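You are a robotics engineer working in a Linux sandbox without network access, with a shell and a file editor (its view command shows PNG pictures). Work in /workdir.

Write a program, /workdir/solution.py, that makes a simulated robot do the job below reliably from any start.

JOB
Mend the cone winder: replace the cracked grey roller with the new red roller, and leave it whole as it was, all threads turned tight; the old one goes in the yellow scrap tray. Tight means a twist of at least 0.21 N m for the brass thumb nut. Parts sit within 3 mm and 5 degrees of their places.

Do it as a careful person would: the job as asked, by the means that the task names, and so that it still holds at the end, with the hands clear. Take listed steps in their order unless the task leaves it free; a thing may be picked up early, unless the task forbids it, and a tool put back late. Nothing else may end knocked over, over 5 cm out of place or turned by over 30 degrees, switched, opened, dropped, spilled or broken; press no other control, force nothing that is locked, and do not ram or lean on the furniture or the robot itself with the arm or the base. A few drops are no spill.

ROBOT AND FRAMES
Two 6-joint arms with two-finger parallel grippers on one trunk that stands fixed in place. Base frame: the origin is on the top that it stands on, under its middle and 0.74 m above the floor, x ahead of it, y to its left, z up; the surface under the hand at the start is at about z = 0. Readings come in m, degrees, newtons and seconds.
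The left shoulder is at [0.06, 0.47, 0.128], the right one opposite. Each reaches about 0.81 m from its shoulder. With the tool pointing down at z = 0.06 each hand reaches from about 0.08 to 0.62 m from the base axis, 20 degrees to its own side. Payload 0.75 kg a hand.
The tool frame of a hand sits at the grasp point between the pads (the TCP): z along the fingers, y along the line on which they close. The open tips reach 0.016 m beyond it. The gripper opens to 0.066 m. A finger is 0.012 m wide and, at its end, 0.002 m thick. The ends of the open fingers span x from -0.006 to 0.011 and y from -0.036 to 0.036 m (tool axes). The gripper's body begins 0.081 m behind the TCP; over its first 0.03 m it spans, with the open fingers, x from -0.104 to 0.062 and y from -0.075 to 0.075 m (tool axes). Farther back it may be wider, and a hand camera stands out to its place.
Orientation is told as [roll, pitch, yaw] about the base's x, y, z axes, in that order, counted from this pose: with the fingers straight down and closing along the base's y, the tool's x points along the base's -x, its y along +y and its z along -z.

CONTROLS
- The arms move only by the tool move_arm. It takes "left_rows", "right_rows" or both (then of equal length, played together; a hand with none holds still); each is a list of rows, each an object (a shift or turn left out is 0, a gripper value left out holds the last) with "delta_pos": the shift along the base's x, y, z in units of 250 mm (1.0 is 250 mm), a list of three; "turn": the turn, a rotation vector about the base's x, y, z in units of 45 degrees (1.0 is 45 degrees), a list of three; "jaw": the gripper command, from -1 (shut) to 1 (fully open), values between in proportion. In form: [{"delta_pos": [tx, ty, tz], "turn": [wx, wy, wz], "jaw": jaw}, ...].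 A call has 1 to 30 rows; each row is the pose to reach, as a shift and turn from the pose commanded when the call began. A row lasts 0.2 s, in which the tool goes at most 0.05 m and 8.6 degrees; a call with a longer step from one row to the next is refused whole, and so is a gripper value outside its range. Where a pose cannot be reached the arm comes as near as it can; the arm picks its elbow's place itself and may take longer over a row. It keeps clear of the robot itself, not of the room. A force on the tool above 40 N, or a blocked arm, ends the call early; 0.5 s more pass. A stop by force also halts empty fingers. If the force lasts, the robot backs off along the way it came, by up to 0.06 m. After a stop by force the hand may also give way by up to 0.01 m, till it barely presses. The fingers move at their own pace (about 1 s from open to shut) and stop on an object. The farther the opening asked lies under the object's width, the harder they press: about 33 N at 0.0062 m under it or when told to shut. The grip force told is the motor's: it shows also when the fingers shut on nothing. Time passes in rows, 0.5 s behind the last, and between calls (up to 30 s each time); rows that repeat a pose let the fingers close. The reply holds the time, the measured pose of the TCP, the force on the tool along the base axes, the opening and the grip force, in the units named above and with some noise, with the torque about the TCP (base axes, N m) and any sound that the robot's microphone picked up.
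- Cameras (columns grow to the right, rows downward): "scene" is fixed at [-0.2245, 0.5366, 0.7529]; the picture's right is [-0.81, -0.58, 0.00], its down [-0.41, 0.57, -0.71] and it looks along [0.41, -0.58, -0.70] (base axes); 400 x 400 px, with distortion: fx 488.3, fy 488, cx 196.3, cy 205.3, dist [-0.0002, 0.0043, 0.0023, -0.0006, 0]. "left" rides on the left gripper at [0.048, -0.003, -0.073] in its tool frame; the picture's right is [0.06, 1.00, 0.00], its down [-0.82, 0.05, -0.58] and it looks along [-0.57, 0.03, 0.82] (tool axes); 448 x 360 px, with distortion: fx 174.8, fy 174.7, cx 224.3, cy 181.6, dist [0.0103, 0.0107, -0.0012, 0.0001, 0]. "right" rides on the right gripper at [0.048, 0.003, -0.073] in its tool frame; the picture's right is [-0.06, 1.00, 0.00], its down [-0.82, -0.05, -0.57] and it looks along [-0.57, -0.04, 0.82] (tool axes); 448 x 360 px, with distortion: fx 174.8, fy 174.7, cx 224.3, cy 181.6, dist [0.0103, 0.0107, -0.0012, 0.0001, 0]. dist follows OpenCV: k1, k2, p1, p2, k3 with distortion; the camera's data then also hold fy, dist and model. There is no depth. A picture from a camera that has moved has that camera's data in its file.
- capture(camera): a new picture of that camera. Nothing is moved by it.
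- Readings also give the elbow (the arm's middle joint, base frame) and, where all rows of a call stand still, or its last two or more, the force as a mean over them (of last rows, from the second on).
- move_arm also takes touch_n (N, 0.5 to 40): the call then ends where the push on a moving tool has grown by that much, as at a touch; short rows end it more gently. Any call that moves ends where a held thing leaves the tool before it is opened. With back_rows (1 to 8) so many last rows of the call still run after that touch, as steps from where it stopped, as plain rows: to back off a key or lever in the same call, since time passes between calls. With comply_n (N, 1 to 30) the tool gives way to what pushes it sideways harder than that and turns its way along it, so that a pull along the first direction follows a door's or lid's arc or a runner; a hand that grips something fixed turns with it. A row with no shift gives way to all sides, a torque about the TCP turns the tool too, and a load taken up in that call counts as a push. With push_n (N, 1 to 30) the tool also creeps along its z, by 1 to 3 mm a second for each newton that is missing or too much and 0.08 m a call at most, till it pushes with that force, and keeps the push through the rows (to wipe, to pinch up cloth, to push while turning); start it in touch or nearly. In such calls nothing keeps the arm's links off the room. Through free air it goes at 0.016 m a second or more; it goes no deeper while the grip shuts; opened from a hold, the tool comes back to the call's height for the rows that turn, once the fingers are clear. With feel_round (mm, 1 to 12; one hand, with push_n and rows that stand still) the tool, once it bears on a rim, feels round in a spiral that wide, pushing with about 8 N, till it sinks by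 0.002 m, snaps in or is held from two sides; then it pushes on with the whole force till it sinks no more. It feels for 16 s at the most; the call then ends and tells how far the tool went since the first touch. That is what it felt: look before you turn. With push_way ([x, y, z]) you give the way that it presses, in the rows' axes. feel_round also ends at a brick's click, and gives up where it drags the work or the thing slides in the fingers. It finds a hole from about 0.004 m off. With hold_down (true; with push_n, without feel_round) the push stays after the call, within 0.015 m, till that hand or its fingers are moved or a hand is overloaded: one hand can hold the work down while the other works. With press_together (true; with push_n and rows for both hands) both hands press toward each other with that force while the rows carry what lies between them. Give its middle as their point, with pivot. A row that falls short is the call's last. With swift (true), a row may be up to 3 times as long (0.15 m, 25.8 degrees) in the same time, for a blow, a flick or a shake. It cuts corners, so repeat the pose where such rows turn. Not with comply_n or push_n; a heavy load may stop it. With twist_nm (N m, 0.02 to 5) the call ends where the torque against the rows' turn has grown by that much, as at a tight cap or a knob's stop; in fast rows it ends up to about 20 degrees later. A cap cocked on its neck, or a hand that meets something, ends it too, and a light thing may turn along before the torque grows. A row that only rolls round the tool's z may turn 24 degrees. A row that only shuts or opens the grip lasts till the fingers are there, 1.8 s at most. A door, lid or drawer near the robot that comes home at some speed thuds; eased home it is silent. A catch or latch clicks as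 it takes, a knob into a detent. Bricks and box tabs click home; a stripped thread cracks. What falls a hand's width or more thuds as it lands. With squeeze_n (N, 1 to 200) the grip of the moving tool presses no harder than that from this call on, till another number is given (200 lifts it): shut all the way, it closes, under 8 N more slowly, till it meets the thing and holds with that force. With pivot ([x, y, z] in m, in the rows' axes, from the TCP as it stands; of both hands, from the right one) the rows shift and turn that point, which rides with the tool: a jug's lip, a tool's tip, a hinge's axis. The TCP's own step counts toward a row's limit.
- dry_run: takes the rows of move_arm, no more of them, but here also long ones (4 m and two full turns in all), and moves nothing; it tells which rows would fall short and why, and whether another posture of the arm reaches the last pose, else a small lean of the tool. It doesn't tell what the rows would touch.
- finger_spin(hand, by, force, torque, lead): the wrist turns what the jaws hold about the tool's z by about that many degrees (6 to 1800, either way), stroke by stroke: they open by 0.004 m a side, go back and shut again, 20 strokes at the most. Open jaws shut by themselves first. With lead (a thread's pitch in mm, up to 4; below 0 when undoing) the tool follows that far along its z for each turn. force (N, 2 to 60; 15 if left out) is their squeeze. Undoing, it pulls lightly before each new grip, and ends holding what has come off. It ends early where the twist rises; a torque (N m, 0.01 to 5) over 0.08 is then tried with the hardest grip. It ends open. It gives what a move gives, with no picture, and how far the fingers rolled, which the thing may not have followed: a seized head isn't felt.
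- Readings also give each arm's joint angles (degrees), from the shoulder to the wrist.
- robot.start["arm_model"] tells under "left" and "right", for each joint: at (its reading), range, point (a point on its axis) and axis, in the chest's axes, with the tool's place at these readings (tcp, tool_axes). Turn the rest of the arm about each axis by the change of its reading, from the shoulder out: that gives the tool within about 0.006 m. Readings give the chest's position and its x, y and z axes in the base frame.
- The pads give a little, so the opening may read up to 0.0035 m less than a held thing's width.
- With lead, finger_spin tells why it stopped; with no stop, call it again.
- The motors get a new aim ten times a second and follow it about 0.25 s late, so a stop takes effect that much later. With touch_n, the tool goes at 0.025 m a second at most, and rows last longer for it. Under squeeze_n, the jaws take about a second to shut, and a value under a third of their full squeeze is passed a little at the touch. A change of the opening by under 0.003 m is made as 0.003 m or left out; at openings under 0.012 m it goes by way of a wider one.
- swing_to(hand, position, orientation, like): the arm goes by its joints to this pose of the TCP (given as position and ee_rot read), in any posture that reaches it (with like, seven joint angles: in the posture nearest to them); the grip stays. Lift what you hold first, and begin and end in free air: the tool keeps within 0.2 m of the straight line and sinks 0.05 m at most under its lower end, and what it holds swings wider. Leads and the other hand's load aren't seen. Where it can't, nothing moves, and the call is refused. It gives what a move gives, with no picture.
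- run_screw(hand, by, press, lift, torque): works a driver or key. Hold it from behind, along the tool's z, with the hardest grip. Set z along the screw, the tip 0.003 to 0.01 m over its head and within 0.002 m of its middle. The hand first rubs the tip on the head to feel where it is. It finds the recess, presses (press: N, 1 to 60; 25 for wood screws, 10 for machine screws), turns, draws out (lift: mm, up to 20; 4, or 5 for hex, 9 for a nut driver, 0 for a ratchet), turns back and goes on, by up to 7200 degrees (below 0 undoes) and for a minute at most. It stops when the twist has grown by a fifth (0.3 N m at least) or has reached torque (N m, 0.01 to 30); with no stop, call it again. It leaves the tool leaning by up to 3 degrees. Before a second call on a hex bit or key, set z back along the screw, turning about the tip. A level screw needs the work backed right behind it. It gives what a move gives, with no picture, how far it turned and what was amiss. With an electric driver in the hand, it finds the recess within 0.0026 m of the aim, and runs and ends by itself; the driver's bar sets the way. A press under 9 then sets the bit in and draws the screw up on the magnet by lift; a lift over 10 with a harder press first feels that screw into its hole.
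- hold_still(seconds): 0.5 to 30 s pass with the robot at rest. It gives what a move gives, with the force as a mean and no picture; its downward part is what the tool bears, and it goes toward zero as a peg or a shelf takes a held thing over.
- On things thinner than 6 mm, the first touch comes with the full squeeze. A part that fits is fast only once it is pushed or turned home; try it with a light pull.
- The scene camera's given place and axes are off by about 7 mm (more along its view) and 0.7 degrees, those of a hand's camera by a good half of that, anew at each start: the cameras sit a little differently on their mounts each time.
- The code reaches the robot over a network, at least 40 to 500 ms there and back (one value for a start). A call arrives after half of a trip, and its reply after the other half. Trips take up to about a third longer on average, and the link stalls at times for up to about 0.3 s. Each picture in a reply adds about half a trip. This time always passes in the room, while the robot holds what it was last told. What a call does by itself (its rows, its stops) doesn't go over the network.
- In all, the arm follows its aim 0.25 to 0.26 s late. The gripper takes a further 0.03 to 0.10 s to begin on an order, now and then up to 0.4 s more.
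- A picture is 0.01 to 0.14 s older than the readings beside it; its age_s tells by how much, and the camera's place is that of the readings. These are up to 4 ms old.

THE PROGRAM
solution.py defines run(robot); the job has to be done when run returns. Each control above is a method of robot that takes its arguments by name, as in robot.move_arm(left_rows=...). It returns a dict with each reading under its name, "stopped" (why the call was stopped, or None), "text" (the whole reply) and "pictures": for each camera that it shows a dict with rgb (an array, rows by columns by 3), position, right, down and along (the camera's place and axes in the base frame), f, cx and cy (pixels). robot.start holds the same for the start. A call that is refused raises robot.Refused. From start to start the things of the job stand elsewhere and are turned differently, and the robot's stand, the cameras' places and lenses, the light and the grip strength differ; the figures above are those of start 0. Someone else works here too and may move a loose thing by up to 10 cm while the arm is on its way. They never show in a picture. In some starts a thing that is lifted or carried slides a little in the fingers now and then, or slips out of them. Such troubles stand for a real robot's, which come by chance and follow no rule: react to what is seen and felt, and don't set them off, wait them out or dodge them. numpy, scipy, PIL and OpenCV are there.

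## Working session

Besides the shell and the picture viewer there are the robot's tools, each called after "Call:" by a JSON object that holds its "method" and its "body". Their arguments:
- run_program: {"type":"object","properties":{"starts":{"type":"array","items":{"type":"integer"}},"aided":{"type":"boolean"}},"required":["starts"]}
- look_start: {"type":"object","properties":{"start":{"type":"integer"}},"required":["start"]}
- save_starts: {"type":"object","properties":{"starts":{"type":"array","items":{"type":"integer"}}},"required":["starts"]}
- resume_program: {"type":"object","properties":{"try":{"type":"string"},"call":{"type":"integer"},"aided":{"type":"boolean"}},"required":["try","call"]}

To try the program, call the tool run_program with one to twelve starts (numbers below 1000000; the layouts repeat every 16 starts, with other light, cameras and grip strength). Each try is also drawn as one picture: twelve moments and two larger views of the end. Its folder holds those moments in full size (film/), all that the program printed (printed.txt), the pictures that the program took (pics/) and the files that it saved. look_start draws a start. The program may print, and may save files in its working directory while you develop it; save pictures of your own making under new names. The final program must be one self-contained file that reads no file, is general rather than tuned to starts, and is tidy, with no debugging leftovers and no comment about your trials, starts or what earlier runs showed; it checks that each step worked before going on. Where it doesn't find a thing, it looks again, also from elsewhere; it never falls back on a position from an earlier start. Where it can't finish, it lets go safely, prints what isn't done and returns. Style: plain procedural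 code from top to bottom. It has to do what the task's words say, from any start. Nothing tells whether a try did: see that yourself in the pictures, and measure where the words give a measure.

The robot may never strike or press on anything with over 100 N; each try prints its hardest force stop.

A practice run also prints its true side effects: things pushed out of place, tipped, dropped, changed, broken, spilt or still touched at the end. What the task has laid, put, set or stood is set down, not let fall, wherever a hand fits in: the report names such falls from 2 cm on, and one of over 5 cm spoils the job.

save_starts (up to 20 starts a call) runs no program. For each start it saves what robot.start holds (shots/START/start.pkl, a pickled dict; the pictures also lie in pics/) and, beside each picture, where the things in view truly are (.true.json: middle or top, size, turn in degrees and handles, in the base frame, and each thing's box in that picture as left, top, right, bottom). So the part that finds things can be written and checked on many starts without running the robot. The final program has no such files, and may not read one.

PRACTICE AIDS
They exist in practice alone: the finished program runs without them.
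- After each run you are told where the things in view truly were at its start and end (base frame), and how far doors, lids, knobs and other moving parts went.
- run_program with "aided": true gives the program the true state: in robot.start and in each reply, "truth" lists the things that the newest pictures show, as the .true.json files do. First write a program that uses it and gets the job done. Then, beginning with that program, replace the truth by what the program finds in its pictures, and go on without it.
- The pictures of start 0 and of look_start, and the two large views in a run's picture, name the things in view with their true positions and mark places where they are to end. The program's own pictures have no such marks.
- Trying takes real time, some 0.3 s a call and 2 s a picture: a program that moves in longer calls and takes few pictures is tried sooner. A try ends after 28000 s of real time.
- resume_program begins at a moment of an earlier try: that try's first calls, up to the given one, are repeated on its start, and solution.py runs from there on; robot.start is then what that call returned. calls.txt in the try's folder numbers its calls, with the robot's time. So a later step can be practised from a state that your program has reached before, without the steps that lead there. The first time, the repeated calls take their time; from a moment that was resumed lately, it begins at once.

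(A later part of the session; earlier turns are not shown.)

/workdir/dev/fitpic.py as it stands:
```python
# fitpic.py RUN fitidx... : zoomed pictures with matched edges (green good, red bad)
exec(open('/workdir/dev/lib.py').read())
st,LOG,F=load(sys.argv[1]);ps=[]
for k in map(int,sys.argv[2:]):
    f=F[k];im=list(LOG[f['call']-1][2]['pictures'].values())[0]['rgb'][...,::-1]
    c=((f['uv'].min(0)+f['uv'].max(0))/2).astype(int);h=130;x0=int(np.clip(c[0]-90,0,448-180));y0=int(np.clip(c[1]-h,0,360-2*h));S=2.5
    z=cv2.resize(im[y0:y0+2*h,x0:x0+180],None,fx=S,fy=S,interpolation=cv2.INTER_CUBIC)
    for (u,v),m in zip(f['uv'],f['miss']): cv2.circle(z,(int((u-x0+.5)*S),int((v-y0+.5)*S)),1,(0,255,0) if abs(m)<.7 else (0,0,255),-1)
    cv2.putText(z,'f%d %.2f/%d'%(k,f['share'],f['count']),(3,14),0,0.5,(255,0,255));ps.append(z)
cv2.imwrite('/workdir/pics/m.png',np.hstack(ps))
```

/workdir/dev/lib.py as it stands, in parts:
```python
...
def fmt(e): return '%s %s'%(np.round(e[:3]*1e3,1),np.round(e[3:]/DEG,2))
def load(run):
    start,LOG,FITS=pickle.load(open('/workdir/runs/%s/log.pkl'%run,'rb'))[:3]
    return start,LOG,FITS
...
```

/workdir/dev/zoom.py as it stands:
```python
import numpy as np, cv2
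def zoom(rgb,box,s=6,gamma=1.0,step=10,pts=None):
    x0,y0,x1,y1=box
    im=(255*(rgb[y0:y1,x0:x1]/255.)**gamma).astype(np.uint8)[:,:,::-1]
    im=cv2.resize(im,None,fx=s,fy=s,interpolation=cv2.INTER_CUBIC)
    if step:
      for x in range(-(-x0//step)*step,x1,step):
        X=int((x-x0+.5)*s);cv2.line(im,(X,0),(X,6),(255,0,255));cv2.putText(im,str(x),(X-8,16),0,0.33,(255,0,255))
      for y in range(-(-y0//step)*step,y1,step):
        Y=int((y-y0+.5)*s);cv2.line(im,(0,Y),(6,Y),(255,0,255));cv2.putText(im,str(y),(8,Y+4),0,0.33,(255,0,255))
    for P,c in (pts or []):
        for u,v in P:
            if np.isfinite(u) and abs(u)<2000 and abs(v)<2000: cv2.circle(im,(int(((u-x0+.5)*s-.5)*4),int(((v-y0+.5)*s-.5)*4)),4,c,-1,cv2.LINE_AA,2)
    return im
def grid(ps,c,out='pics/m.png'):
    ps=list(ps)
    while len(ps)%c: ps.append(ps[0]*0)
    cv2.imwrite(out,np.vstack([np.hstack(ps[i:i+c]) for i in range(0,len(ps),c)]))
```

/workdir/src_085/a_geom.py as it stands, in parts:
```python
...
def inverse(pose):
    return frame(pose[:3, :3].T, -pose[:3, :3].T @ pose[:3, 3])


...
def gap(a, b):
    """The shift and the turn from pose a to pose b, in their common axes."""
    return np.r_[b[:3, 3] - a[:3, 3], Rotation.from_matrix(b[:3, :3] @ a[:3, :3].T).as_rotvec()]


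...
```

Call:
{"method": "run_program", "body": {"starts": [112,113,114,115,116,117,118,119,120,121,122,123]}}

```text
start 112: the program ran to its end; ended at 2585 s after 1285 calls; force stops 0; side effects: none; picture: runs/085_start112/film.png
truly, at the start (base frame, m): blue winder base middle [0.163, 0.037, 0.052], turned -79.0 degrees; crank wheel middle [0.155, 0.082, 0.043], turned -79.0 degrees; new red roller middle [0.213, -0.262, 0.03], turned -116.0 degrees; bridge bar middle [0.169, 0.01, 0.044], turned -79.0 degrees; cream winding core middle [0.169, 0.01, 0.099], turned -79.0 degrees; brass thumb nut middle [0.122, 0.002, 0.055], turned -79.0 degrees; brass thumb nut middle [0.215, 0.019, 0.055], turned -79.0 degrees; cracked grey roller middle [0.169, 0.01, 0.042], turned -79.0 degrees; scrap top [0.16, 0.291, 0.004], turned -92.0 degrees; cone winder leaflet middle [0.43, -0.08, 0.133], turned -85.0 degrees; yellow scrap tray middle [0.16, 0.291, 0.013], turned -92.0 degrees; spares board middle [0.213, -0.262, 0.003], turned -116.0 degrees; blue towel middle [0.29, 0.566, 0.026], its own corners [[0.234, 0.48, 0.009], [0.267, 0.535, 0.001], [0.325, 0.65, 0.001], [0.23, 0.53, 0.014]], 16% lying open
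truly, at the end (base frame, m): blue winder base middle [0.163, 0.036, 0.052], turned -79.0 degrees; crank wheel middle [0.154, 0.08, 0.043], turned -79.0 degrees; new red roller middle [0.169, 0.009, 0.042], turned -104.0 degrees; bridge bar middle [0.168, 0.01, 0.044], turned 102.0 degrees; cream winding core middle [0.169, 0.009, 0.099], turned -56.0 degrees; brass thumb nut middle [0.123, 0.0, 0.055], turned 48.0 degrees; brass thumb nut middle [0.215, 0.018, 0.055], turned 112.0 degrees; cracked grey roller middle [0.156, 0.281, 0.028], turned 23.0 degrees; scrap top [0.16, 0.291, 0.004], turned -92.0 degrees; yellow scrap tray middle [0.16, 0.291, 0.013], turned -92.0 degrees; spares board middle [0.212, -0.263, 0.003], turned -116.0 degrees; cone winder leaflet middle [0.43, -0.08, 0.133], turned -85.0 degrees
  57   !! DROP core at [ 361. -521.   25.]
  59   XX go_over: the core slipped
Trouble: the core slipped.
 272   !! DROP far nut at [ 278. -456.   26.]
 274   XX go_over: the far nut slipped
Trouble: the far nut slipped.
 481   !! DROP near nut at [ 175. -233.   63.]
 483   XX go_over: the near nut slipped
Trouble: the near nut slipped.
 556   !! DROP bar at [179. -93. 117.]
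 558   XX go_over: the bar slipped
Trouble: the bar slipped.
 689  !! DROP grey roller at [161. 292.  43.]
 691  XX go_over: the grey roller slipped
Trouble: the grey roller slipped.
The far nut is tight: the wrist read 0.43 N m.
The near nut is tight: the wrist read 0.43 N m.
The winder is mended.
cpu 54.5 calls 1285 pics 166

start 113: the program ran to its end; ended at 1449 s after 778 calls; force stops 0; side effects: none; picture: runs/085_start113/film.png
truly, at the start (base frame, m): blue winder base middle [0.139, -0.036, 0.052], turned -95.0 degrees; crank wheel middle [0.143, 0.009, 0.043], turned -95.0 degrees; new red roller middle [0.174, -0.286, 0.03], turned -99.0 degrees; bridge bar middle [0.136, -0.064, 0.044], turned -95.0 degrees; cream winding core middle [0.136, -0.064, 0.099], turned -95.0 degrees; brass thumb nut middle [0.089, -0.06, 0.055], turned -95.0 degrees; brass thumb nut middle [0.183, -0.068, 0.055], turned -95.0 degrees; cracked grey roller middle [0.136, -0.064, 0.042], turned -95.0 degrees; scrap top [0.175, 0.286, 0.004], turned -82.0 degrees; cone winder leaflet middle [0.43, -0.048, 0.133], turned -100.0 degrees; spares board middle [0.174, -0.286, 0.003], turned -99.0 degrees; yellow scrap tray middle [0.175, 0.286, 0.013], turned -82.0 degrees
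truly, at the end (base frame, m): blue winder base middle [0.138, -0.038, 0.052], turned -95.0 degrees; crank wheel middle [0.142, 0.007, 0.043], turned -95.0 degrees; new red roller middle [0.153, -0.303, 0.03], turned -98.0 degrees; bridge bar middle [0.135, -0.065, 0.044], turned -95.0 degrees; cream winding core middle [0.398, -0.556, 0.043], turned -29.0 degrees; brass thumb nut middle [0.181, -0.286, 0.014], turned -34.0 degrees; brass thumb nut middle [0.301, -0.481, 0.008], turned -158.0 degrees; cracked grey roller middle [0.135, -0.065, 0.042], turned -95.0 degrees; scrap top [0.175, 0.286, 0.004], turned -82.0 degrees; yellow scrap tray middle [0.175, 0.286, 0.013], turned -82.0 degrees; spares board middle [0.154, -0.303, 0.003], turned -99.0 degrees; blue towel middle [0.29, 0.516, 0.026], its own corners [[0.234, 0.43, 0.009], [0.267, 0.485, 0.001], [0.325, 0.6, 0.001], [0.23, 0.48, 0.014]], 16% lying open; cone winder leaflet middle [0.43, -0.048, 0.133], turned -100.0 degrees
  54   !! DROP core at [ 302. -453.   29.]
  56   XX go_over: the core slipped
Trouble: the core slipped.
 279   !! move_arm t=527.6 stopped=None heard: thud
 279   !! DROP far nut at [ 190. -242.   61.]
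 281   XX go_over: the far nut slipped
Trouble: the far nut slipped.
 626   !! DROP near nut at [ 231. -354.   36.]
 628   XX go_over: the near nut slipped
Trouble: the near nut slipped.
 650    XX locate: the near nut is not to be seen within reach
Trouble: the near nut is not to be seen within reach.
 674    XX locate: the near nut is not to be seen within reach
Trouble: the near nut is not to be seen within reach.
 698    XX locate: the near nut is not to be seen within reach
Trouble: the near nut is not to be seen within reach.
 761    XX locate: the near nut is not to be seen within reach
Trouble: the near nut is not to be seen within reach.
 777    XX locate: the near nut is not to be seen within reach
Trouble: the near nut is not to be seen within reach.
Not done: unscrew the near nut; take off the bar; calibrate the left arm; put the grey roller in the tray; fit the red roller; put the bar back; screw the far nut tight; screw the near nut tight; put the cone core back; take the hand away.
cpu 75.3 calls 778 pics 130

start 114: the program ran to its end; ended at 2728 s after 1456 calls; force stops 0; side effects: none; picture: runs/085_start114/film.png
truly, at the start (base frame, m): blue winder base middle [0.175, -0.07, 0.052], turned -71.0 degrees; crank wheel middle [0.161, -0.028, 0.043], turned -71.0 degrees; new red roller middle [0.112, -0.291, 0.03], turned -78.0 degrees; bridge bar middle [0.184, -0.096, 0.044], turned -71.0 degrees; cream winding core middle [0.184, -0.096, 0.099], turned -71.0 degrees; brass thumb nut middle [0.139, -0.111, 0.055], turned -71.0 degrees; brass thumb nut middle [0.228, -0.081, 0.055], turned -71.0 degrees; cracked grey roller middle [0.184, -0.096, 0.042], turned -71.0 degrees; scrap top [0.104, 0.259, 0.004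], turned -129.0 degrees; cone winder leaflet middle [0.434, -0.06, 0.133], turned -84.0 degrees; spares board middle [0.112, -0.291, 0.003], turned -78.0 degrees; yellow scrap tray middle [0.104, 0.259, 0.013], turned -129.0 degrees
truly, at the end (base frame, m): blue winder base middle [0.173, -0.074, 0.052], turned -72.0 degrees; crank wheel middle [0.159, -0.031, 0.043], turned -72.0 degrees; new red roller middle [0.182, -0.1, 0.042], turned -54.0 degrees; bridge bar middle [0.182, -0.099, 0.044], turned -72.0 degrees; cream winding core middle [0.182, -0.1, 0.099], turned 36.0 degrees; brass thumb nut middle [0.137, -0.115, 0.055], turned 80.0 degrees; brass thumb nut middle [0.226, -0.085, 0.055], turned -119.0 degrees; cracked grey roller middle [0.101, 0.258, 0.028], turned 32.0 degrees; scrap top [0.104, 0.259, 0.004], turned -129.0 degrees; blue towel middle [0.29, 0.516, 0.026], its own corners [[0.234, 0.43, 0.009], [0.267, 0.485, 0.001], [0.325, 0.6, 0.001], [0.23, 0.48, 0.014]], 16% lying open; spares board middle [0.115, -0.291, 0.003], turned -78.0 degrees; yellow scrap tray middle [0.104, 0.259, 0.013], turned -129.0 degrees; cone winder leaflet middle [0.434, -0.06, 0.133], turned -84.0 degrees
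  51   !! DROP core at [ 190. -211.   99.]
  53   XX go_over: the core slipped
Trouble: the core slipped.
 148   XX go_over: the core slipped
Trouble: the core slipped.
 351   !! move_arm t=661.1 stopped=None heard: thud
 351   !! DROP far nut at [ 205. -240.   89.]
 353   XX go_over: the far nut slipped
Trouble: the far nut slipped.
 698   !! DROP near nut at [ 240. -367.   27.]
 700   XX go_over: the near nut slipped
Trouble: the near nut slipped.
 831  !! DROP grey roller at [177. -61. 113.]
 833  XX go_over: the grey roller slipped
Trouble: the grey roller slipped.
 898   !! DROP red roller at [ 162. -180.   82.]
 900   XX go_over: the red roller slipped
Trouble: the red roller slipped.
The far nut is tight: the wrist read 0.51 N m.
The near nut is tight: the wrist read 0.47 N m.
The winder is mended.
cpu 72.6 calls 1456 pics 209

start 115: the program ran to its end; ended at 2466 s after 1371 calls; force stops 0; side effects: none; picture: runs/085_start115/film.png
truly, at the start (base frame, m): blue winder base middle [0.145, -0.065, 0.052], turned -82.0 degrees; crank wheel middle [0.139, -0.02, 0.043], turned -82.0 degrees; new red roller middle [0.142, -0.282, 0.03], turned -106.0 degrees; bridge bar middle [0.149, -0.092, 0.044], turned -82.0 degrees; cream winding core middle [0.149, -0.092, 0.099], turned -82.0 degrees; brass thumb nut middle [0.102, -0.098, 0.055], turned -82.0 degrees; brass thumb nut middle [0.195, -0.086, 0.055], turned -82.0 degrees; cracked grey roller middle [0.149, -0.092, 0.042], turned -82.0 degrees; scrap top [0.109, 0.284, 0.004], turned -77.0 degrees; blue towel middle [0.29, 0.516, 0.026], its own corners [[0.234, 0.43, 0.009], [0.267, 0.485, 0.001], [0.325, 0.6, 0.001], [0.23, 0.48, 0.014]], 16% lying open; spares board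 middle [0.142, -0.282, 0.003], turned -106.0 degrees; yellow scrap tray middle [0.109, 0.284, 0.013], turned -77.0 degrees
truly, at the end (base frame, m): blue winder base middle [0.144, -0.069, 0.052], turned -81.0 degrees; crank wheel middle [0.137, -0.025, 0.043], turned -81.0 degrees; new red roller middle [0.149, -0.097, 0.042], turned -93.0 degrees; bridge bar middle [0.149, -0.096, 0.044], turned -81.0 degrees; cream winding core middle [0.149, -0.097, 0.099], turned -75.0 degrees; brass thumb nut middle [0.103, -0.104, 0.055], turned 138.0 degrees; brass thumb nut middle [0.195, -0.089, 0.055], turned 37.0 degrees; cracked grey roller middle [0.111, 0.258, 0.028], turned 15.0 degrees; scrap top [0.109, 0.285, 0.004], turned -77.0 degrees; blue towel middle [0.29, 0.516, 0.026], its own corners [[0.234, 0.43, 0.009], [0.267, 0.485, 0.001], [0.325, 0.6, 0.001], [0.23, 0.48, 0.014]], 16% lying open; spares board middle [0.142, -0.283, 0.003], turned -106.0 degrees; yellow scrap tray middle [0.109, 0.285, 0.013], turned -77.0 degrees; cone winder leaflet middle [0.427, 0.015, 0.133], turned -81.0 degrees
  54   !! DROP core at [ 198. -324.   49.]
  56   XX go_over: the core slipped
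Trouble: the core slipped.
 448   !! DROP near nut at [ 354. -484.   25.]
 450   XX go_over: the near nut slipped
Trouble: the near nut slipped.
 512   !! move_arm t=949.2 stopped=None heard: thud
 512   !! DROP bar at [ 167. -198.  116.]
 514   XX go_over: the bar slipped
Trouble: the bar slipped.
 647  !! DROP grey roller at [104. 281.  50.]
 649  XX go_over: the grey roller slipped
Trouble: the grey roller slipped.
 678   !! move_arm t=1245.0 stopped=None heard: thud
 678   !! DROP red roller at [146. -88. 111.]
 680   XX go_over: the red roller slipped
Trouble: the red roller slipped.
 825   !! DROP far nut at [ 194. -160.  113.]
 827   XX go_over: the far nut slipped
Trouble: the far nut slipped.
The far nut is tight: the wrist read 0.55 N m.
The near nut is tight: the wrist read 0.39 N m.
The winder is mended.
cpu 75.1 calls 1371 pics 186

start 116: the program ran to its end; ended at 2496 s after 1316 calls; force stops 0; side effects: none; picture: runs/085_start116/film.png
truly, at the start (base frame, m): blue winder base middle [0.18, 0.004, 0.052], turned -93.0 degrees; crank wheel middle [0.182, 0.049, 0.043], turned -93.0 degrees; new red roller middle [0.122, -0.272, 0.03], turned -127.0 degrees; bridge bar middle [0.178, -0.024, 0.044], turned -93.0 degrees; cream winding core middle [0.178, -0.024, 0.099], turned -93.0 degrees; brass thumb nut middle [0.131, -0.021, 0.055], turned -93.0 degrees; brass thumb nut middle [0.225, -0.026, 0.055], turned -93.0 degrees; cracked grey roller middle [0.178, -0.024, 0.042], turned -93.0 degrees; scrap top [0.156, 0.265, 0.004], turned -122.0 degrees; cone winder leaflet middle [0.438, -0.067, 0.133], turned -99.0 degrees; yellow scrap tray middle [0.156, 0.265, 0.013], turned -122.0 degrees; spares board middle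 [0.122, -0.272, 0.003], turned -127.0 degrees
truly, at the end (base frame, m): blue winder base middle [0.178, -0.003, 0.052], turned -95.0 degrees; crank wheel middle [0.182, 0.042, 0.043], turned -95.0 degrees; new red roller middle [0.176, -0.031, 0.042], turned -132.0 degrees; bridge bar middle [0.176, -0.031, 0.044], turned -95.0 degrees; cream winding core middle [0.176, -0.03, 0.099], turned -95.0 degrees; brass thumb nut middle [0.129, -0.026, 0.055], turned 173.0 degrees; brass thumb nut middle [0.223, -0.034, 0.055], turned 130.0 degrees; cracked grey roller middle [0.145, 0.271, 0.019], turned 64.0 degrees; scrap top [0.158, 0.277, 0.004], turned -118.0 degrees; yellow scrap tray middle [0.158, 0.277, 0.013], turned -118.0 degrees; spares board middle [0.121, -0.272, 0.003], turned -127.0 degrees; blue towel middle [0.29, 0.566, 0.026], its own corners [[0.234, 0.48, 0.009], [0.267, 0.535, 0.001], [0.325, 0.65, 0.001], [0.23, 0.53, 0.014]], 16% lying open; cone winder leaflet middle [0.438, -0.067, 0.133], turned -99.0 degrees
 243   !! DROP far nut at [232. -35.  90.]
 245   XX go_over: the far nut slipped
Trouble: the far nut slipped.
 463   !! DROP near nut at [ 171. -197.   27.]
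 465   XX go_over: the near nut slipped
Trouble: the near nut slipped.
 618   !! DROP bar at [ 196. -333.   30.]
 620   XX go_over: the bar slipped
Trouble: the bar slipped.
 706  !! DROP grey roller at [157. 181.  40.]
 708  XX go_over: the grey roller slipped
Trouble: the grey roller slipped.
 780   !! DROP red roller at [171. -85. 114.]
 782   XX go_over: the red roller slipped
Trouble: the red roller slipped.
The far nut is tight: the wrist read 0.45 N m.
The near nut is tight: the wrist read 0.51 N m.
The winder is mended.
cpu 70.5 calls 1316 pics 179

start 117: the program ran to its end; ended at 2955 s after 1386 calls; force stops 0; side effects: none; picture: runs/085_start117/film.png
truly, at the start (base frame, m): blue winder base middle [0.158, 0.001, 0.052], turned -75.0 degrees; crank wheel middle [0.146, 0.045, 0.043], turned -75.0 degrees; new red roller middle [0.165, -0.223, 0.03], turned -112.0 degrees; bridge bar middle [0.165, -0.025, 0.044], turned -75.0 degrees; cream winding core middle [0.165, -0.025, 0.099], turned -75.0 degrees; brass thumb nut middle [0.119, -0.037, 0.055], turned -75.0 degrees; brass thumb nut middle [0.21, -0.013, 0.055], turned -75.0 degrees; cracked grey roller middle [0.165, -0.025, 0.042], turned -75.0 degrees; scrap top [0.123, 0.271, 0.004], turned -84.0 degrees; cone winder leaflet middle [0.416, -0.078, 0.133], turned -78.0 degrees; spares board middle [0.165, -0.223, 0.003], turned -112.0 degrees; yellow scrap tray middle [0.123, 0.271, 0.013], turned -84.0 degrees
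truly, at the end (base frame, m): blue winder base middle [0.157, -0.006, 0.052], turned -77.0 degrees; crank wheel middle [0.147, 0.038, 0.043], turned -78.0 degrees; new red roller middle [0.163, -0.033, 0.042], turned -98.0 degrees; bridge bar middle [0.163, -0.033, 0.044], turned -77.0 degrees; cream winding core middle [0.163, -0.033, 0.099], turned -76.0 degrees; brass thumb nut middle [0.117, -0.043, 0.055], turned 126.0 degrees; brass thumb nut middle [0.209, -0.022, 0.055], turned 150.0 degrees; cracked grey roller middle [0.121, 0.272, 0.028], turned 7.0 degrees; scrap top [0.123, 0.271, 0.004], turned -84.0 degrees; yellow scrap tray middle [0.123, 0.271, 0.013], turned -84.0 degrees; spares board middle [0.166, -0.223, 0.003], turned -112.0 degrees; cone winder leaflet middle [0.416, -0.078, 0.133], turned -78.0 degrees
  54   !! DROP core at [ 191. -309.   32.]
  56   XX go_over: the core slipped
Trouble: the core slipped.
 256   !! move_arm t=576.2 stopped=None heard: thud
 256   !! DROP far nut at [ 195. -176.   68.]
 258   XX go_over: the far nut slipped
Trouble: the far nut slipped.
 615   !! DROP bar at [ 299. -624.   26.]
 617   XX go_over: the bar slipped
Trouble: the bar slipped.
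 701    XX look: the grey roller is not to be seen in the hand
Trouble: the grey roller is not to be seen in the hand.
 704  XX look: the grey roller is not to be seen in the hand
 705  !! move_arm t=1538.7 stopped=None heard: thud
 705  !! DROP grey roller at [179.  85. 215.]
 707  XX go_over: the grey roller slipped
Trouble: the grey roller slipped.
 769   !! DROP red roller at [ 159. -223.   22.]
 771   XX take_from_table: the red roller slipped
Trouble: the red roller slipped.
The far nut is tight: the wrist read 0.43 N m.
The near nut is tight: the wrist read 0.40 N m.
The winder is mended.
cpu 62.4 calls 1386 pics 178

start 118: the program ran to its end; ended at 1394 s after 735 calls; force stops 0; side effects: none; picture: runs/085_start118/film.png
truly, at the start (base frame, m): blue winder base middle [0.145, -0.085, 0.052], turned -82.0 degrees; crank wheel middle [0.139, -0.04, 0.043], turned -82.0 degrees; new red roller middle [0.038, -0.288, 0.03], turned -92.0 degrees; bridge bar middle [0.149, -0.112, 0.044], turned -82.0 degrees; cream winding core middle [0.149, -0.112, 0.099], turned -82.0 degrees; brass thumb nut middle [0.102, -0.118, 0.055], turned -82.0 degrees; brass thumb nut middle [0.195, -0.106, 0.055], turned -82.0 degrees; cracked grey roller middle [0.149, -0.112, 0.042], turned -82.0 degrees; scrap top [0.039, 0.25, 0.004], turned -85.0 degrees; blue towel middle [0.24, 0.516, 0.026], its own corners [[0.184, 0.43, 0.009], [0.217, 0.485, 0.001], [0.275, 0.6, 0.001], [0.18, 0.48, 0.014]], 16% lying open; cone winder leaflet middle [0.373, -0.115, 0.133], turned -87.0 degrees; spares board middle [0.038, -0.288, 0.003], turned -92.0 degrees
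truly, at the end (base frame, m): blue winder base middle [0.144, -0.089, 0.052], turned -83.0 degrees; crank wheel middle [0.138, -0.044, 0.043], turned -84.0 degrees; new red roller middle [0.038, -0.288, 0.03], turned -92.0 degrees; bridge bar middle [0.146, -0.114, 0.065], turned -103.0 degrees; cream winding core middle [0.401, -0.566, 0.043], turned -91.0 degrees; brass thumb nut middle [0.363, -0.49, 0.008], turned -113.0 degrees; brass thumb nut middle [0.307, -0.489, 0.008], turned -158.0 degrees; cracked grey roller middle [0.147, -0.116, 0.042], turned -76.0 degrees; scrap top [0.039, 0.25, 0.004], turned -85.0 degrees; blue towel middle [0.24, 0.516, 0.026], its own corners [[0.184, 0.43, 0.009], [0.217, 0.485, 0.001], [0.275, 0.6, 0.001], [0.18, 0.48, 0.014]], 16% lying open; yellow scrap tray middle [0.039, 0.25, 0.013], turned -85.0 degrees; spares board middle [0.038, -0.288, 0.003], turned -92.0 degrees; cone winder leaflet middle [0.373, -0.115, 0.133], turned -87.0 degrees
  54   !! DROP core at [ 151. -159.  115.]
  56   XX go_over: the core slipped
Trouble: the core slipped.
 283   !! move_arm t=541.6 stopped=None heard: thud
 283   !! DROP far nut at [ 185. -209.  113.]
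 285   XX go_over: the far nut slipped
Trouble: the far nut slipped.
 551   !! DROP near nut at [ 274. -404.   25.]
 553   XX go_over: the near nut slipped
Trouble: the near nut slipped.
 617   !! DROP bar at [ 150. -162.  115.]
 619   XX go_over: the bar slipped
Trouble: the bar slipped.
 636   XX take_off: the fingers missed the bar
Trouble: the fingers missed the bar.
 659   XX take_off: the fingers missed the bar
Trouble: the fingers missed the bar.
 674   XX take_off: the fingers missed the bar
Trouble: the fingers missed the bar.
 719    XX locate: the bar is not to be seen within reach
Trouble: the bar is not to be seen within reach.
 734    XX locate: the bar is not to be seen within reach
Trouble: the bar is not to be seen within reach.
Not done: take off the bar; calibrate the left arm; put the grey roller in the tray; fit the red roller; put the bar back; screw the far nut tight; screw the near nut tight; put the cone core back; take the hand away.
cpu 80.8 calls 735 pics 111

start 119: the program ran to its end; ended at 2813 s after 1276 calls; force stops 15, the hardest at 40 N; side effects: none; picture: runs/085_start119/film.png
truly, at the start (base frame, m): blue winder base middle [0.169, -0.115, 0.052], turned -109.0 degrees; crank wheel middle [0.184, -0.072, 0.043], turned -109.0 degrees; new red roller middle [0.204, -0.368, 0.03], turned -69.0 degrees; bridge bar middle [0.16, -0.141, 0.044], turned -109.0 degrees; cream winding core middle [0.16, -0.141, 0.099], turned -109.0 degrees; brass thumb nut middle [0.116, -0.125, 0.055], turned -109.0 degrees; brass thumb nut middle [0.205, -0.156, 0.055], turned -109.0 degrees; cracked grey roller middle [0.16, -0.141, 0.042], turned -109.0 degrees; scrap top [0.158, 0.228, 0.004], turned -114.0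 degrees; blue towel middle [0.29, 0.466, 0.026], its own corners [[0.234, 0.38, 0.009], [0.267, 0.435, 0.001], [0.325, 0.55, 0.001], [0.23, 0.43, 0.014]], 16% lying open; spares board middle [0.204, -0.368, 0.003], turned -69.0 degrees; cone winder leaflet middle [0.435, -0.155, 0.133], turned -97.0 degrees; yellow scrap tray middle [0.158, 0.228, 0.013], turned -114.0 degrees
truly, at the end (base frame, m): blue winder base middle [0.168, -0.126, 0.052], turned -106.0 degrees; crank wheel middle [0.181, -0.082, 0.043], turned -108.0 degrees; new red roller middle [0.204, -0.368, 0.03], turned -69.0 degrees; bridge bar middle [0.298, -0.622, 0.004], turned -89.0 degrees; cream winding core middle [0.396, -0.557, 0.043], turned -82.0 degrees; brass thumb nut middle [0.355, -0.481, 0.008], turned 176.0 degrees; brass thumb nut middle [0.3, -0.481, 0.008], turned -113.0 degrees; cracked grey roller middle [0.129, -0.149, 0.03], turned -24.0 degrees; scrap top [0.158, 0.228, 0.004], turned -114.0 degrees; spares board middle [0.204, -0.368, 0.003], turned -69.0 degrees; blue towel middle [0.29, 0.466, 0.026], its own corners [[0.234, 0.38, 0.009], [0.267, 0.435, 0.001], [0.325, 0.55, 0.001], [0.23, 0.43, 0.014]], 16% lying open; yellow scrap tray middle [0.158, 0.228, 0.013], turned -114.0 degrees; cone winder leaflet middle [0.435, -0.155, 0.133], turned -97.0 degrees
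! move_arm t=1633.0 stopped=stopped in row 6 (left hand): the force on the tool passed its limit at 40 N (the readings are from after the st
 823     !! move_arm t=1728.5 stopped=stopped in row 5 (left hand): the force on the tool passed its limit at 40 N (the readings are from after the st
 824    XX locate: the grey roller is not to be seen within reach
Trouble: the grey roller is not to be seen within reach.
 871     !! move_arm t=1842.0 stopped=stopped in row 5 (left hand): the force on the tool passed its limit at 40 N (the readings are from after the st
 909     !! move_arm t=1934.1 stopped=stopped in row 5 (left hand): the force on the tool passed its limit at 40 N (the readings are from after the st
 949     !! move_arm t=2030.5 stopped=stopped in row 4 (left hand): the force on the tool passed its limit at 40 N (the readings are from after the st
 990     !! move_arm t=2129.4 stopped=stopped in row 4 (left hand): the force on the tool passed its limit at 40 N (the readings are from after the st
 991    XX locate: the grey roller is not to be seen within reach
Trouble: the grey roller is not to be seen within reach.
1039     !! move_arm t=2244.3 stopped=stopped in row 4 (left hand): the force on the tool passed its limit at 40 N (the readings are from after the st
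1076     !! move_arm t=2333.5 stopped=stopped in row 2 (left hand): the force on the tool passed its limit at 40 N (the readings are from after the st
1113     !! move_arm t=2425.0 stopped=stopped in row 5 (left hand): the force on the tool passed its limit at 40 N (the readings are from after the st
1161     !! move_arm t=2540.2 stopped=stopped in row 8 (left hand): the force on the tool passed its limit at 40 N (the readings are from after the st
1162    XX locate: the grey roller is not to be seen within reach
Trouble: the grey roller is not to be seen within reach.
1206     !! move_arm t=2644.8 stopped=stopped in row 3 (left hand): the force on the tool passed its limit at 40 N (the readings are from after the st
1244     !! move_arm t=2737.1 stopped=stopped in row 4 (left hand): the force on the tool passed its limit at 40 N (the readings are from after the st
1274    XX locate: the grey roller is not to be seen within reach
Trouble: the grey roller is not to be seen within reach.
Not done: put the grey roller in the tray; fit the red roller; put the bar back; screw the far nut tight; screw the near nut tight; put the cone core back; take the hand away.
cpu 484.4 calls 1276 pics 299

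start 120: the program ran to its end; ended at 2831 s after 1357 calls; force stops 0; side effects: none; picture: runs/085_start120/film.png
truly, at the start (base frame, m): blue winder base middle [0.166, 0.007, 0.052], turned -92.0 degrees; crank wheel middle [0.168, 0.052, 0.043], turned -92.0 degrees; new red roller middle [0.114, -0.26, 0.03], turned -107.0 degrees; bridge bar middle [0.165, -0.02, 0.044], turned -92.0 degrees; cream winding core middle [0.165, -0.02, 0.099], turned -92.0 degrees; brass thumb nut middle [0.118, -0.018, 0.055], turned -92.0 degrees; brass thumb nut middle [0.212, -0.022, 0.055], turned -92.0 degrees; cracked grey roller middle [0.165, -0.02, 0.042], turned -92.0 degrees; scrap top [0.195, 0.311, 0.004], turned -78.0 degrees; cone winder leaflet middle [0.418, -0.001, 0.133], turned -92.0 degrees; spares board middle [0.114, -0.26, 0.003], turned -107.0 degrees; yellow scrap tray middle [0.195, 0.311, 0.013], turned -78.0 degrees
truly, at the end (base frame, m): blue winder base middle [0.166, 0.003, 0.052], turned -93.0 degrees; crank wheel middle [0.167, 0.049, 0.043], turned -92.0 degrees; new red roller middle [0.165, -0.024, 0.042], turned -115.0 degrees; bridge bar middle [0.164, -0.023, 0.044], turned -93.0 degrees; cream winding core middle [0.165, -0.024, 0.099], turned -64.0 degrees; brass thumb nut middle [0.118, -0.022, 0.055], turned -138.0 degrees; brass thumb nut middle [0.211, -0.026, 0.055], turned 133.0 degrees; cracked grey roller middle [0.193, 0.312, 0.028], turned 22.0 degrees; scrap top [0.195, 0.311, 0.004], turned -78.0 degrees; yellow scrap tray middle [0.195, 0.311, 0.013], turned -78.0 degrees; spares board middle [0.114, -0.261, 0.003], turned -107.0 degrees; blue towel middle [0.29, 0.566, 0.026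], its own corners [[0.234, 0.48, 0.009], [0.267, 0.535, 0.001], [0.325, 0.65, 0.001], [0.23, 0.53, 0.014]], 16% lying open; cone winder leaflet middle [0.418, -0.001, 0.133], turned -92.0 degrees
  57   !! DROP core at [ 242. -382.   30.]
  59   XX go_over: the core slipped
Trouble: the core slipped.
 257   !! DROP far nut at [ 268. -439.   25.]
 259   XX go_over: the far nut slipped
Trouble: the far nut slipped.
 465   !! DROP near nut at [ 226. -346.   28.]
 467   XX go_over: the near nut slipped
Trouble: the near nut slipped.
 560   !! DROP bar at [ 218. -395.   29.]
 562   XX go_over: the bar slipped
Trouble: the bar slipped.
 648    XX look: the grey roller is not to be seen in the hand
Trouble: the grey roller is not to be seen in the hand.
 650  XX look: the grey roller is not to be seen in the hand
 653  !! move_arm t=1381.1 stopped=None heard: thud
 653  !! DROP grey roller at [154. -20. 116.]
 655  XX go_over: the grey roller slipped
Trouble: the grey roller slipped.
 722   !! DROP red roller at [ 150. -155.   94.]
 724   XX go_over: the red roller slipped
Trouble: the red roller slipped.
The far nut is tight: the wrist read 0.40 N m.
The near nut is tight: the wrist read 0.47 N m.
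The winder is mended.
cpu 80.7 calls 1357 pics 197

start 121: the program ran to its end; ended at 3217 s after 1428 calls; force stops 0; side effects: none; picture: runs/085_start121/film.png
truly, at the start (base frame, m): blue winder base middle [0.188, 0.035, 0.052], turned -85.0 degrees; crank wheel middle [0.184, 0.08, 0.043], turned -85.0 degrees; new red roller middle [0.108, -0.241, 0.03], turned -69.0 degrees; bridge bar middle [0.19, 0.008, 0.044], turned -85.0 degrees; cream winding core middle [0.19, 0.008, 0.099], turned -85.0 degrees; brass thumb nut middle [0.144, 0.004, 0.055], turned -85.0 degrees; brass thumb nut middle [0.237, 0.012, 0.055], turned -85.0 degrees; cracked grey roller middle [0.19, 0.008, 0.042], turned -85.0 degrees; cone winder leaflet middle [0.43, -0.029, 0.133], turned -104.0 degrees; yellow scrap tray middle [0.141, 0.266, 0.013], turned -65.0 degrees; spares board middle [0.108, -0.241, 0.003], turned -69.0 degrees; blue towel middle [0.29, 0.566, 0.026], its own corners [[0.234, 0.48, 0.009], [0.267, 0.535, 0.001], [0.325, 0.65, 0.001], [0.23, 0.53, 0.014]], 16% lying open
truly, at the end (base frame, m): blue winder base middle [0.188, 0.034, 0.052], turned -85.0 degrees; crank wheel middle [0.184, 0.079, 0.043], turned -85.0 degrees; new red roller middle [0.19, 0.007, 0.042], turned -63.0 degrees; bridge bar middle [0.191, 0.007, 0.044], turned -85.0 degrees; cream winding core middle [0.19, 0.007, 0.099], turned -81.0 degrees; brass thumb nut middle [0.143, 0.003, 0.055], turned 101.0 degrees; brass thumb nut middle [0.237, 0.011, 0.055], turned -41.0 degrees; cracked grey roller middle [0.14, 0.267, 0.028], turned 17.0 degrees; scrap top [0.141, 0.266, 0.004], turned -65.0 degrees; yellow scrap tray middle [0.141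, 0.266, 0.013], turned -65.0 degrees; spares board middle [0.108, -0.241, 0.003], turned -69.0 degrees; blue towel middle [0.29, 0.566, 0.026], its own corners [[0.234, 0.48, 0.009], [0.267, 0.535, 0.001], [0.325, 0.65, 0.001], [0.23, 0.53, 0.014]], 16% lying open; cone winder leaflet middle [0.43, -0.029, 0.133], turned -104.0 degrees
  56   !! move_arm t=137.2 stopped=None heard: thud
  56   !! DROP core at [ 196. -225.   32.]
  58   XX go_over: the core slipped
Trouble: the core slipped.
 261   !! DROP far nut at [254.   8.  86.]
 263   XX go_over: the far nut slipped
Trouble: the far nut slipped.
 562   !! DROP near nut at [ 353. -483.   26.]
 564   XX go_over: the near nut slipped
Trouble: the near nut slipped.
 638   !! move_arm t=1442.9 stopped=None heard: thud
 638   !! DROP bar at [ 199. -120.  116.]
 640   XX go_over: the bar slipped
Trouble: the bar slipped.
 770    XX look: the grey roller is not to be seen in the hand
Trouble: the grey roller is not to be seen in the hand.
 773  !! DROP grey roller at [184. 194. 117.]
 775  XX go_over: the grey roller slipped
Trouble: the grey roller slipped.
 838   !! DROP red roller at [ 147. -175.   31.]
 840   XX go_over: the red roller slipped
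Trouble: the red roller slipped.
The far nut is tight: the wrist read 0.45 N m.
The near nut is tight: the wrist read 0.48 N m.
The winder is mended.
cpu 88.3 calls 1428 pics 192

start 122: the program ran to its end; ended at 2841 s after 1510 calls; force stops 0; side effects: none; picture: runs/085_start122/film.png
truly, at the start (base frame, m): blue winder base middle [0.178, 0.034, 0.052], turned -116.0 degrees; crank wheel middle [0.198, 0.075, 0.043], turned -116.0 degrees; new red roller middle [0.105, -0.246, 0.03], turned -79.0 degrees; bridge bar middle [0.166, 0.01, 0.044], turned -116.0 degrees; cream winding core middle [0.166, 0.01, 0.099], turned -116.0 degrees; brass thumb nut middle [0.124, 0.03, 0.055], turned -116.0 degrees; brass thumb nut middle [0.209, -0.011, 0.055], turned -116.0 degrees; cracked grey roller middle [0.166, 0.01, 0.042], turned -116.0 degrees; scrap top [0.214, 0.289, 0.004], turned -100.0 degrees; cone winder leaflet middle [0.434, -0.035, 0.133], turned -93.0 degrees; yellow scrap tray middle [0.214, 0.289, 0.013], turned -100.0 degrees; spares board middle [0.105, -0.246, 0.003], turned -79.0 degrees
truly, at the end (base frame, m): blue winder base middle [0.179, 0.027, 0.052], turned -116.0 degrees; crank wheel middle [0.199, 0.068, 0.043], turned -116.0 degrees; new red roller middle [0.166, 0.002, 0.042], turned -104.0 degrees; bridge bar middle [0.167, 0.003, 0.044], turned 63.0 degrees; cream winding core middle [0.166, 0.002, 0.099], turned -113.0 degrees; brass thumb nut middle [0.124, 0.024, 0.055], turned 108.0 degrees; brass thumb nut middle [0.208, -0.018, 0.055], turned 108.0 degrees; cracked grey roller middle [0.213, 0.289, 0.028], turned 3.0 degrees; scrap top [0.214, 0.289, 0.004], turned -100.0 degrees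; yellow scrap tray middle [0.214, 0.289, 0.013], turned -100.0 degrees; spares board middle [0.104, -0.246, 0.003], turned -79.0 degrees; blue towel middle [0.29, 0.566, 0.026], its own corners [[0.234, 0.48, 0.009], [0.267, 0.535, 0.001], [0.325, 0.65, 0.001], [0.23, 0.53, 0.014]], 16% lying open; cone winder leaflet middle [0.434, -0.035, 0.133], turned -93.0 degrees
  57   !! DROP core at [ 393. -557.   26.]
  59   XX go_over: the core slipped
Trouble: the core slipped.
 289   !! DROP far nut at [ 194. -259.   27.]
 291   XX go_over: the far nut slipped
Trouble: the far nut slipped.
 646   !! DROP near nut at [ 353. -483.   24.]
 648   XX go_over: the near nut slipped
Trouble: the near nut slipped.
 713   !! DROP bar at [ 175. -126.  100.]
 715   XX go_over: the bar slipped
Trouble: the bar slipped.
 892   !! DROP grey roller at [214. 292.   4.]
 922   !! DROP red roller at [ 126. -168.   64.]
 924   XX go_over: the red roller slipped
Trouble: the red roller slipped.
The far nut is tight: the wrist read 0.42 N m.
The near nut is tight: the wrist read 0.43 N m.
The winder is mended.
cpu 82.2 calls 1510 pics 198

start 123: the program ran to its end; ended at 3223 s after 1656 calls; force stops 0; side effects: none; picture: runs/085_start123/film.png
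truly, at the start (base frame, m): blue winder base middle [0.169, -0.015, 0.052], turned -73.0 degrees; crank wheel middle [0.156, 0.028, 0.043], turned -73.0 degrees; new red roller middle [0.159, -0.259, 0.03], turned -74.0 degrees; bridge bar middle [0.177, -0.041, 0.044], turned -73.0 degrees; cream winding core middle [0.177, -0.041, 0.099], turned -73.0 degrees; brass thumb nut middle [0.132, -0.055, 0.055], turned -73.0 degrees; brass thumb nut middle [0.222, -0.028, 0.055], turned -73.0 degrees; cracked grey roller middle [0.177, -0.041, 0.042], turned -73.0 degrees; scrap top [0.201, 0.265, 0.004], turned -85.0 degrees; cone winder leaflet middle [0.434, -0.015, 0.133], turned -88.0 degrees; spares board middle [0.159, -0.259, 0.003], turned -74.0 degrees; yellow scrap tray middle [0.201, 0.265, 0.013], turned -85.0 degrees
truly, at the end (base frame, m): blue winder base middle [0.169, -0.016, 0.052], turned -73.0 degrees; crank wheel middle [0.156, 0.027, 0.043], turned -73.0 degrees; new red roller middle [0.178, -0.042, 0.042], turned -60.0 degrees; bridge bar middle [0.177, -0.042, 0.044], turned -73.0 degrees; cream winding core middle [0.178, -0.041, 0.099], turned -39.0 degrees; brass thumb nut middle [0.132, -0.055, 0.055], turned 148.0 degrees; brass thumb nut middle [0.222, -0.028, 0.055], turned 77.0 degrees; cracked grey roller middle [0.202, 0.265, 0.028], turned 110.0 degrees; scrap top [0.201, 0.265, 0.004], turned -85.0 degrees; yellow scrap tray middle [0.201, 0.265, 0.013], turned -85.0 degrees; spares board middle [0.16, -0.259, 0.003], turned -74.0 degrees; cone winder leaflet middle [0.434, -0.015, 0.133], turned -88.0 degrees
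  53   !! DROP core at [ 331. -487.   27.]
  55   XX go_over: the core slipped
Trouble: the core slipped.
 262   !! move_arm t=546.1 stopped=None heard: thud
 262   !! DROP far nut at [ 202. -170.   98.]
 264   XX go_over: the far nut slipped
Trouble: the far nut slipped.
 544   !! DROP near nut at [ 302. -432.   23.]
 546   XX go_over: the near nut slipped
Trouble: the near nut slipped.
 731   !! DROP bar at [ 239. -464.   28.]
 733   XX go_over: the bar slipped
Trouble: the bar slipped.
 831  !! DROP grey roller at [198. 192.  32.]
 833  XX go_over: the grey roller slipped
Trouble: the grey roller slipped.
 906   !! DROP red roller at [173. -50. 111.]
 908   XX go_over: the red roller slipped
Trouble: the red roller slipped.
1139  XX refit: the bar does not sit in its place
Trouble: the bar does not sit in its place.
The far nut is tight: the wrist read 0.45 N m.
The near nut is tight: the wrist read 0.51 N m.
The winder is mended.
cpu 93.8 calls 1656 pics 241
```

```bash
cd /workdir && for s in 117:701 120:648 121:770; do r=085_start${s%:*}; c=${s#*:}; awk -v c=$c '$1>=c-22 && $1<=c+4' runs/$r/trace.txt | cut -c1-200; echo; done; grep -l "not to be seen in the hand" runs/0[6-8]*/trace.txt
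```

```text
 679   look f1400 1.00/251 W [163.5 -30.7 0.6 | 0.1 0.1 -76.3]
 683   slide True [0.6 -1.1 1.1 | 0.1 -0.2 0.2] w 30.9 F [ 1 -1  5] b 0.0 Tz 0.04
 687   settle True [-0.1 0.4 -1.0 | 0.3 0.1 -0.1]
 689   grip True f1404 0.87/40 [-3.1 0.0 10.9 | 0.1 13.9 -0.1]
 689   look f1405 1.00/253 W [163.6 -30.4 0.7 | 0.1 0.1 -76.3] held 0.87/40 grip [-3.1 0.0 10.9 | 0.1 13.9 -0.1] seat [0.3 -0.1 11.2 | -11.5 0.2 177.5]
 689   draw_off 
 700    slide True [-0.7 1.8 0.9 | 0.4 0.0 -0.0] w 15.2 F [-2  7 -8] b 0.0 Tz -0.02
 701    grip False f1409 0.53/47 [-3.1 0.0 10.9 | 0.1 13.9 -0.1]
 701    XX look: the grey roller is not to be seen in the hand
 701 recover ['grey roller']
 703  carried at 113
 704  grip False f1413 0.57/50 [-3.1 0.0 10.9 | 0.1 13.9 -0.1]
 704  XX look: the grey roller is not to be seen in the hand
 705  !! move_arm t=1538.7 stopped=None heard: thud
 705  !! DROP grey roller at [179.  85. 215.]

 626   look f1304 0.98/331 W [154.4 -24.4 0.8 | 0.0 0.1 -92.7]
 628   look f1305 0.99/269 W [154.5 -24.4 0.6 | 0.1 0.2 -92.8]
 633   slide True [0.2 -0.8 0.9 | -0.1 0.1 0.3] w 31.0 F [0 3 4] b 0.0 Tz 0.02
 634   settle True [0.2 -0.4 0.9 | -0.0 0.1 0.4]
 636   grip True f1309 0.90/38 [-2.7 0.4 11.6 | 0.4 15.5 0.3]
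 636   look f1310 1.00/236 W [154.4 -24.3 0.7 | 0.2 0.1 -92.7] held 0.90/38 grip [-2.7 0.4 11.6 | 0.4 15.5 0.3] seat [-0.2 -0.7 10.8 | 15.3 1.5 -165.4]
 636   draw_off 
 647    slide True [0.3 -0.3 -0.4 | -0.0 0.1 0.1] w 14.7 F [-2 13 -6] b 0.0 Tz 0.05
 648    grip False f1314 0.48/40 [-2.7 0.4 11.6 | 0.4 15.5 0.3]
 648    XX look: the grey roller is not to be seen in the hand
 648 recover ['grey roller']
 649  carried at 116
 650  grip False f1318 0.49/41 [-2.7 0.4 11.6 | 0.4 15.5 0.3]
 650  XX look: the grey roller is not to be seen in the hand
 651  carried at 209

 749   look f2080 0.99/270 W [198.1 14.5 0.8 | -0.0 0.2 -84.2]
 753   slide True [0.6 -0.1 -0.3 | -0.0 -0.1 0.1] w 30.9 F [ 0 -3  7] b 0.5 Tz -0.02
 754   settle True [-0.2 0.1 -0.1 | 0.1 -0.1 -0.2]
 756   grip True f2084 0.71/37 [-0.2 -0.1 0.2 | 0.5 -7.3 -0.3]
 756   look f2085 1.00/237 W [198.1 14.4 1.2 | 0.1 0.1 -84.3] held 0.71/37 grip [-0.2 -0.1 0.2 | 0.5 -7.3 -0.3] seat [-0.9 -0.4 0.4 | -11.2 -1.5 -168.4]
 756   draw_off 
 769    slide True [-0.0 -1.0 -1.0 | -0.1 0.1 0.1] w 14.8 F [  0  -1 -10] b -1.8 Tz 0.01
 770    grip False f2089 0.66/67 [-0.2 -0.1 0.2 | 0.5 -7.3 -0.3]
 770    XX look: the grey roller is not to be seen in the hand
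 770 recover ['grey roller']
 771  carried at 115
 772  grip True f2093 0.65/64 [-2.1 -0.1 -0.3 | 0.4 -4.5 -0.2]
 772  look f2094 1.00/222 W [197.7 14.9 0.2 | -0.1 0.1 -84.3] held 0.65/64 grip [-2.1 -0.1 -0.3 | 0.4 -4.5 -0.2] seat [2.2 0.2 98.5 | -6.7 -1.5 -168.9]
 772 scrap ['grey roller']
 773  !! DROP grey roller at [184. 194. 117.]

runs/070_start69/trace.txt
runs/085_start117/trace.txt
runs/085_start120/trace.txt
runs/085_start121/trace.txt
```

```bash
cd /workdir && python3 - <<'E'
exec(open('/workdir/dev/lib.py').read())
for run,ks in (('085_start117',range(1401,1414)),('085_start120',range(1306,1315)),('085_start121',range(2081,2094))):
    st,LOG,F=load(run)
    for k in ks:
        f=F[k]
        if f['nb']==4: print(run,k,f['call'],'%.2f/%d'%(f['share'],f['count']),fmt(gap(np.eye(4),inverse(f['guess'])@f['pose'])),(f['sigma'][:3]*1e3))
E
python3 dev/fitpic.py 085_start117 1401 1404 1409; cp pics/m.png pics/m1.png; python3 dev/fitpic.py 085_start121 2081 2084 2089; python3 -c "
import cv2,numpy as np
cv2.imwrite('pics/m.png',np.vstack([cv2.imread('pics/m1.png'),cv2.imread('pics/m.png')]))"
```

```text
085_start117 1401 689 0.58/30 [0.2 0.1 0.6] [ 0.05 -0.03 -0.  ] [4.  0.5 1.5]
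085_start117 1402 689 0.35/16 [1.6 0.1 1.1] [ 0.01 -0.31  0.01] [4.  0.5 1.5]
085_start117 1403 689 0.82/36 [ 1.1  0.  12.5] [0.   0.43 0.  ] [10.  2.  6.]
085_start117 1404 689 0.87/40 [ 0.6  0.1 11.6] [0.15 7.09 0.  ] [6. 1. 6.]
085_start117 1406 701 0.39/33 [-0.5  0.   0.6] [-0.03  0.14  0.01] [4.  0.5 1.5]
085_start117 1407 701 0.43/36 [-0.4 -0.   0.5] [-0.08 -0.22  0.01] [4.  0.5 1.5]
085_start117 1408 701 0.38/33 [-2.8 -0.4 -5. ] [-0.12  1.59 -0.01] [10.  2.  6.]
085_start117 1409 701 0.53/47 [-2.5 -0.6 -7.5] [-1.77  5.69  0.04] [6. 1. 6.]
085_start117 1410 704 0.35/30 [-0.6  0.   0.7] [0.14 0.77 0.  ] [4.  0.5 1.5]
085_start117 1411 704 0.35/30 [-0.6  0.   0.7] [0.14 0.76 0.01] [4.  0.5 1.5]
085_start117 1412 704 0.46/41 [-2.4 -0.4 -5.9] [-0.01  1.07 -0.01] [10.  2.  6.]
085_start117 1413 704 0.57/50 [-2.1 -0.5 -9.1] [-2.39  6.96 -0.  ] [6. 1. 6.]
085_start120 1306 636 0.51/22 [-0.6  0.2  0.1] [-0.06 -0.35 -0.  ] [4.  0.5 1.5]
085_start120 1307 636 0.51/22 [-0.5  0.2  0.2] [-0.06 -0.36 -0.  ] [4.  0.5 1.5]
085_start120 1308 636 0.45/18 [1.1 0.6 7.7] [-0.04 -0.01  0.  ] [10.  2.  6.]
085_start120 1309 636 0.90/38 [-0.9  0.4 10.6] [ 0.51 10.63 -0.01] [6. 1. 6.]
085_start120 1311 648 0.38/30 [-0.6 -0.   0.5] [ 0.11  1.1  -0.01] [4.  0.5 1.5]
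085_start120 1312 648 0.44/34 [ 0.6 -0.2 -1.4] [ 0.36 -0.98 -0.  ] [4.  0.5 1.5]
085_start120 1313 648 0.41/35 [-4.6 -1.8 -0.8] [-0.12  0.99  0.  ] [10.  2.  6.]
085_start120 1314 648 0.48/40 [-5.7 -2.  -2.4] [-2.03 11.54 -0.07] [6. 1. 6.]
085_start121 2081 756 0.49/24 [-0.6 -0.   0.9] [ 0.04 -0.7   0.01] [4.  0.5 1.5]
085_start121 2082 756 0.47/23 [-0.6 -0.   0.9] [ 0.04 -0.7   0.01] [4.  0.5 1.5]
085_start121 2083 756 0.46/22 [-0.7 -0.1  2. ] [ 0.01 -0.52 -0.01] [10.  2.  6.]
085_start121 2084 756 0.71/37 [ 0.  -0.   0.3] [ 0.38 -7.37  0.  ] [6. 1. 6.]
085_start121 2086 770 0.59/59 [-2.  -0.  -0.4] [0.01 3.21 0.01] [4.  0.5 1.5]
085_start121 2087 770 0.58/58 [-2.  -0.  -0.4] [-0.01  3.15  0.  ] [4.  0.5 1.5]
085_start121 2088 770 0.43/44 [-2. -0.  0.] [0.03 1.44 0.01] [10.  2.  6.]
085_start121 2089 770 0.66/67 [-2.1 -0.1 -1.7] [-0.49  4.07  0.05] [6. 1. 6.]
085_start121 2090 772 0.60/61 [-2.  -0.  -0.3] [-0.05  2.83 -0.  ] [4.  0.5 1.5]
085_start121 2091 772 0.60/59 [-2.  -0.1 -0. ] [-0.03  2.75  0.01] [4.  0.5 1.5]
085_start121 2092 772 0.55/56 [-2.  -0.2  0.7] [0.05 2.42 0.01] [10.  2.  6.]
085_start121 2093 772 0.65/64 [-2.1 -0.2 -1.8] [-0.78  4.24  0.01] [6. 1. 6.]
```

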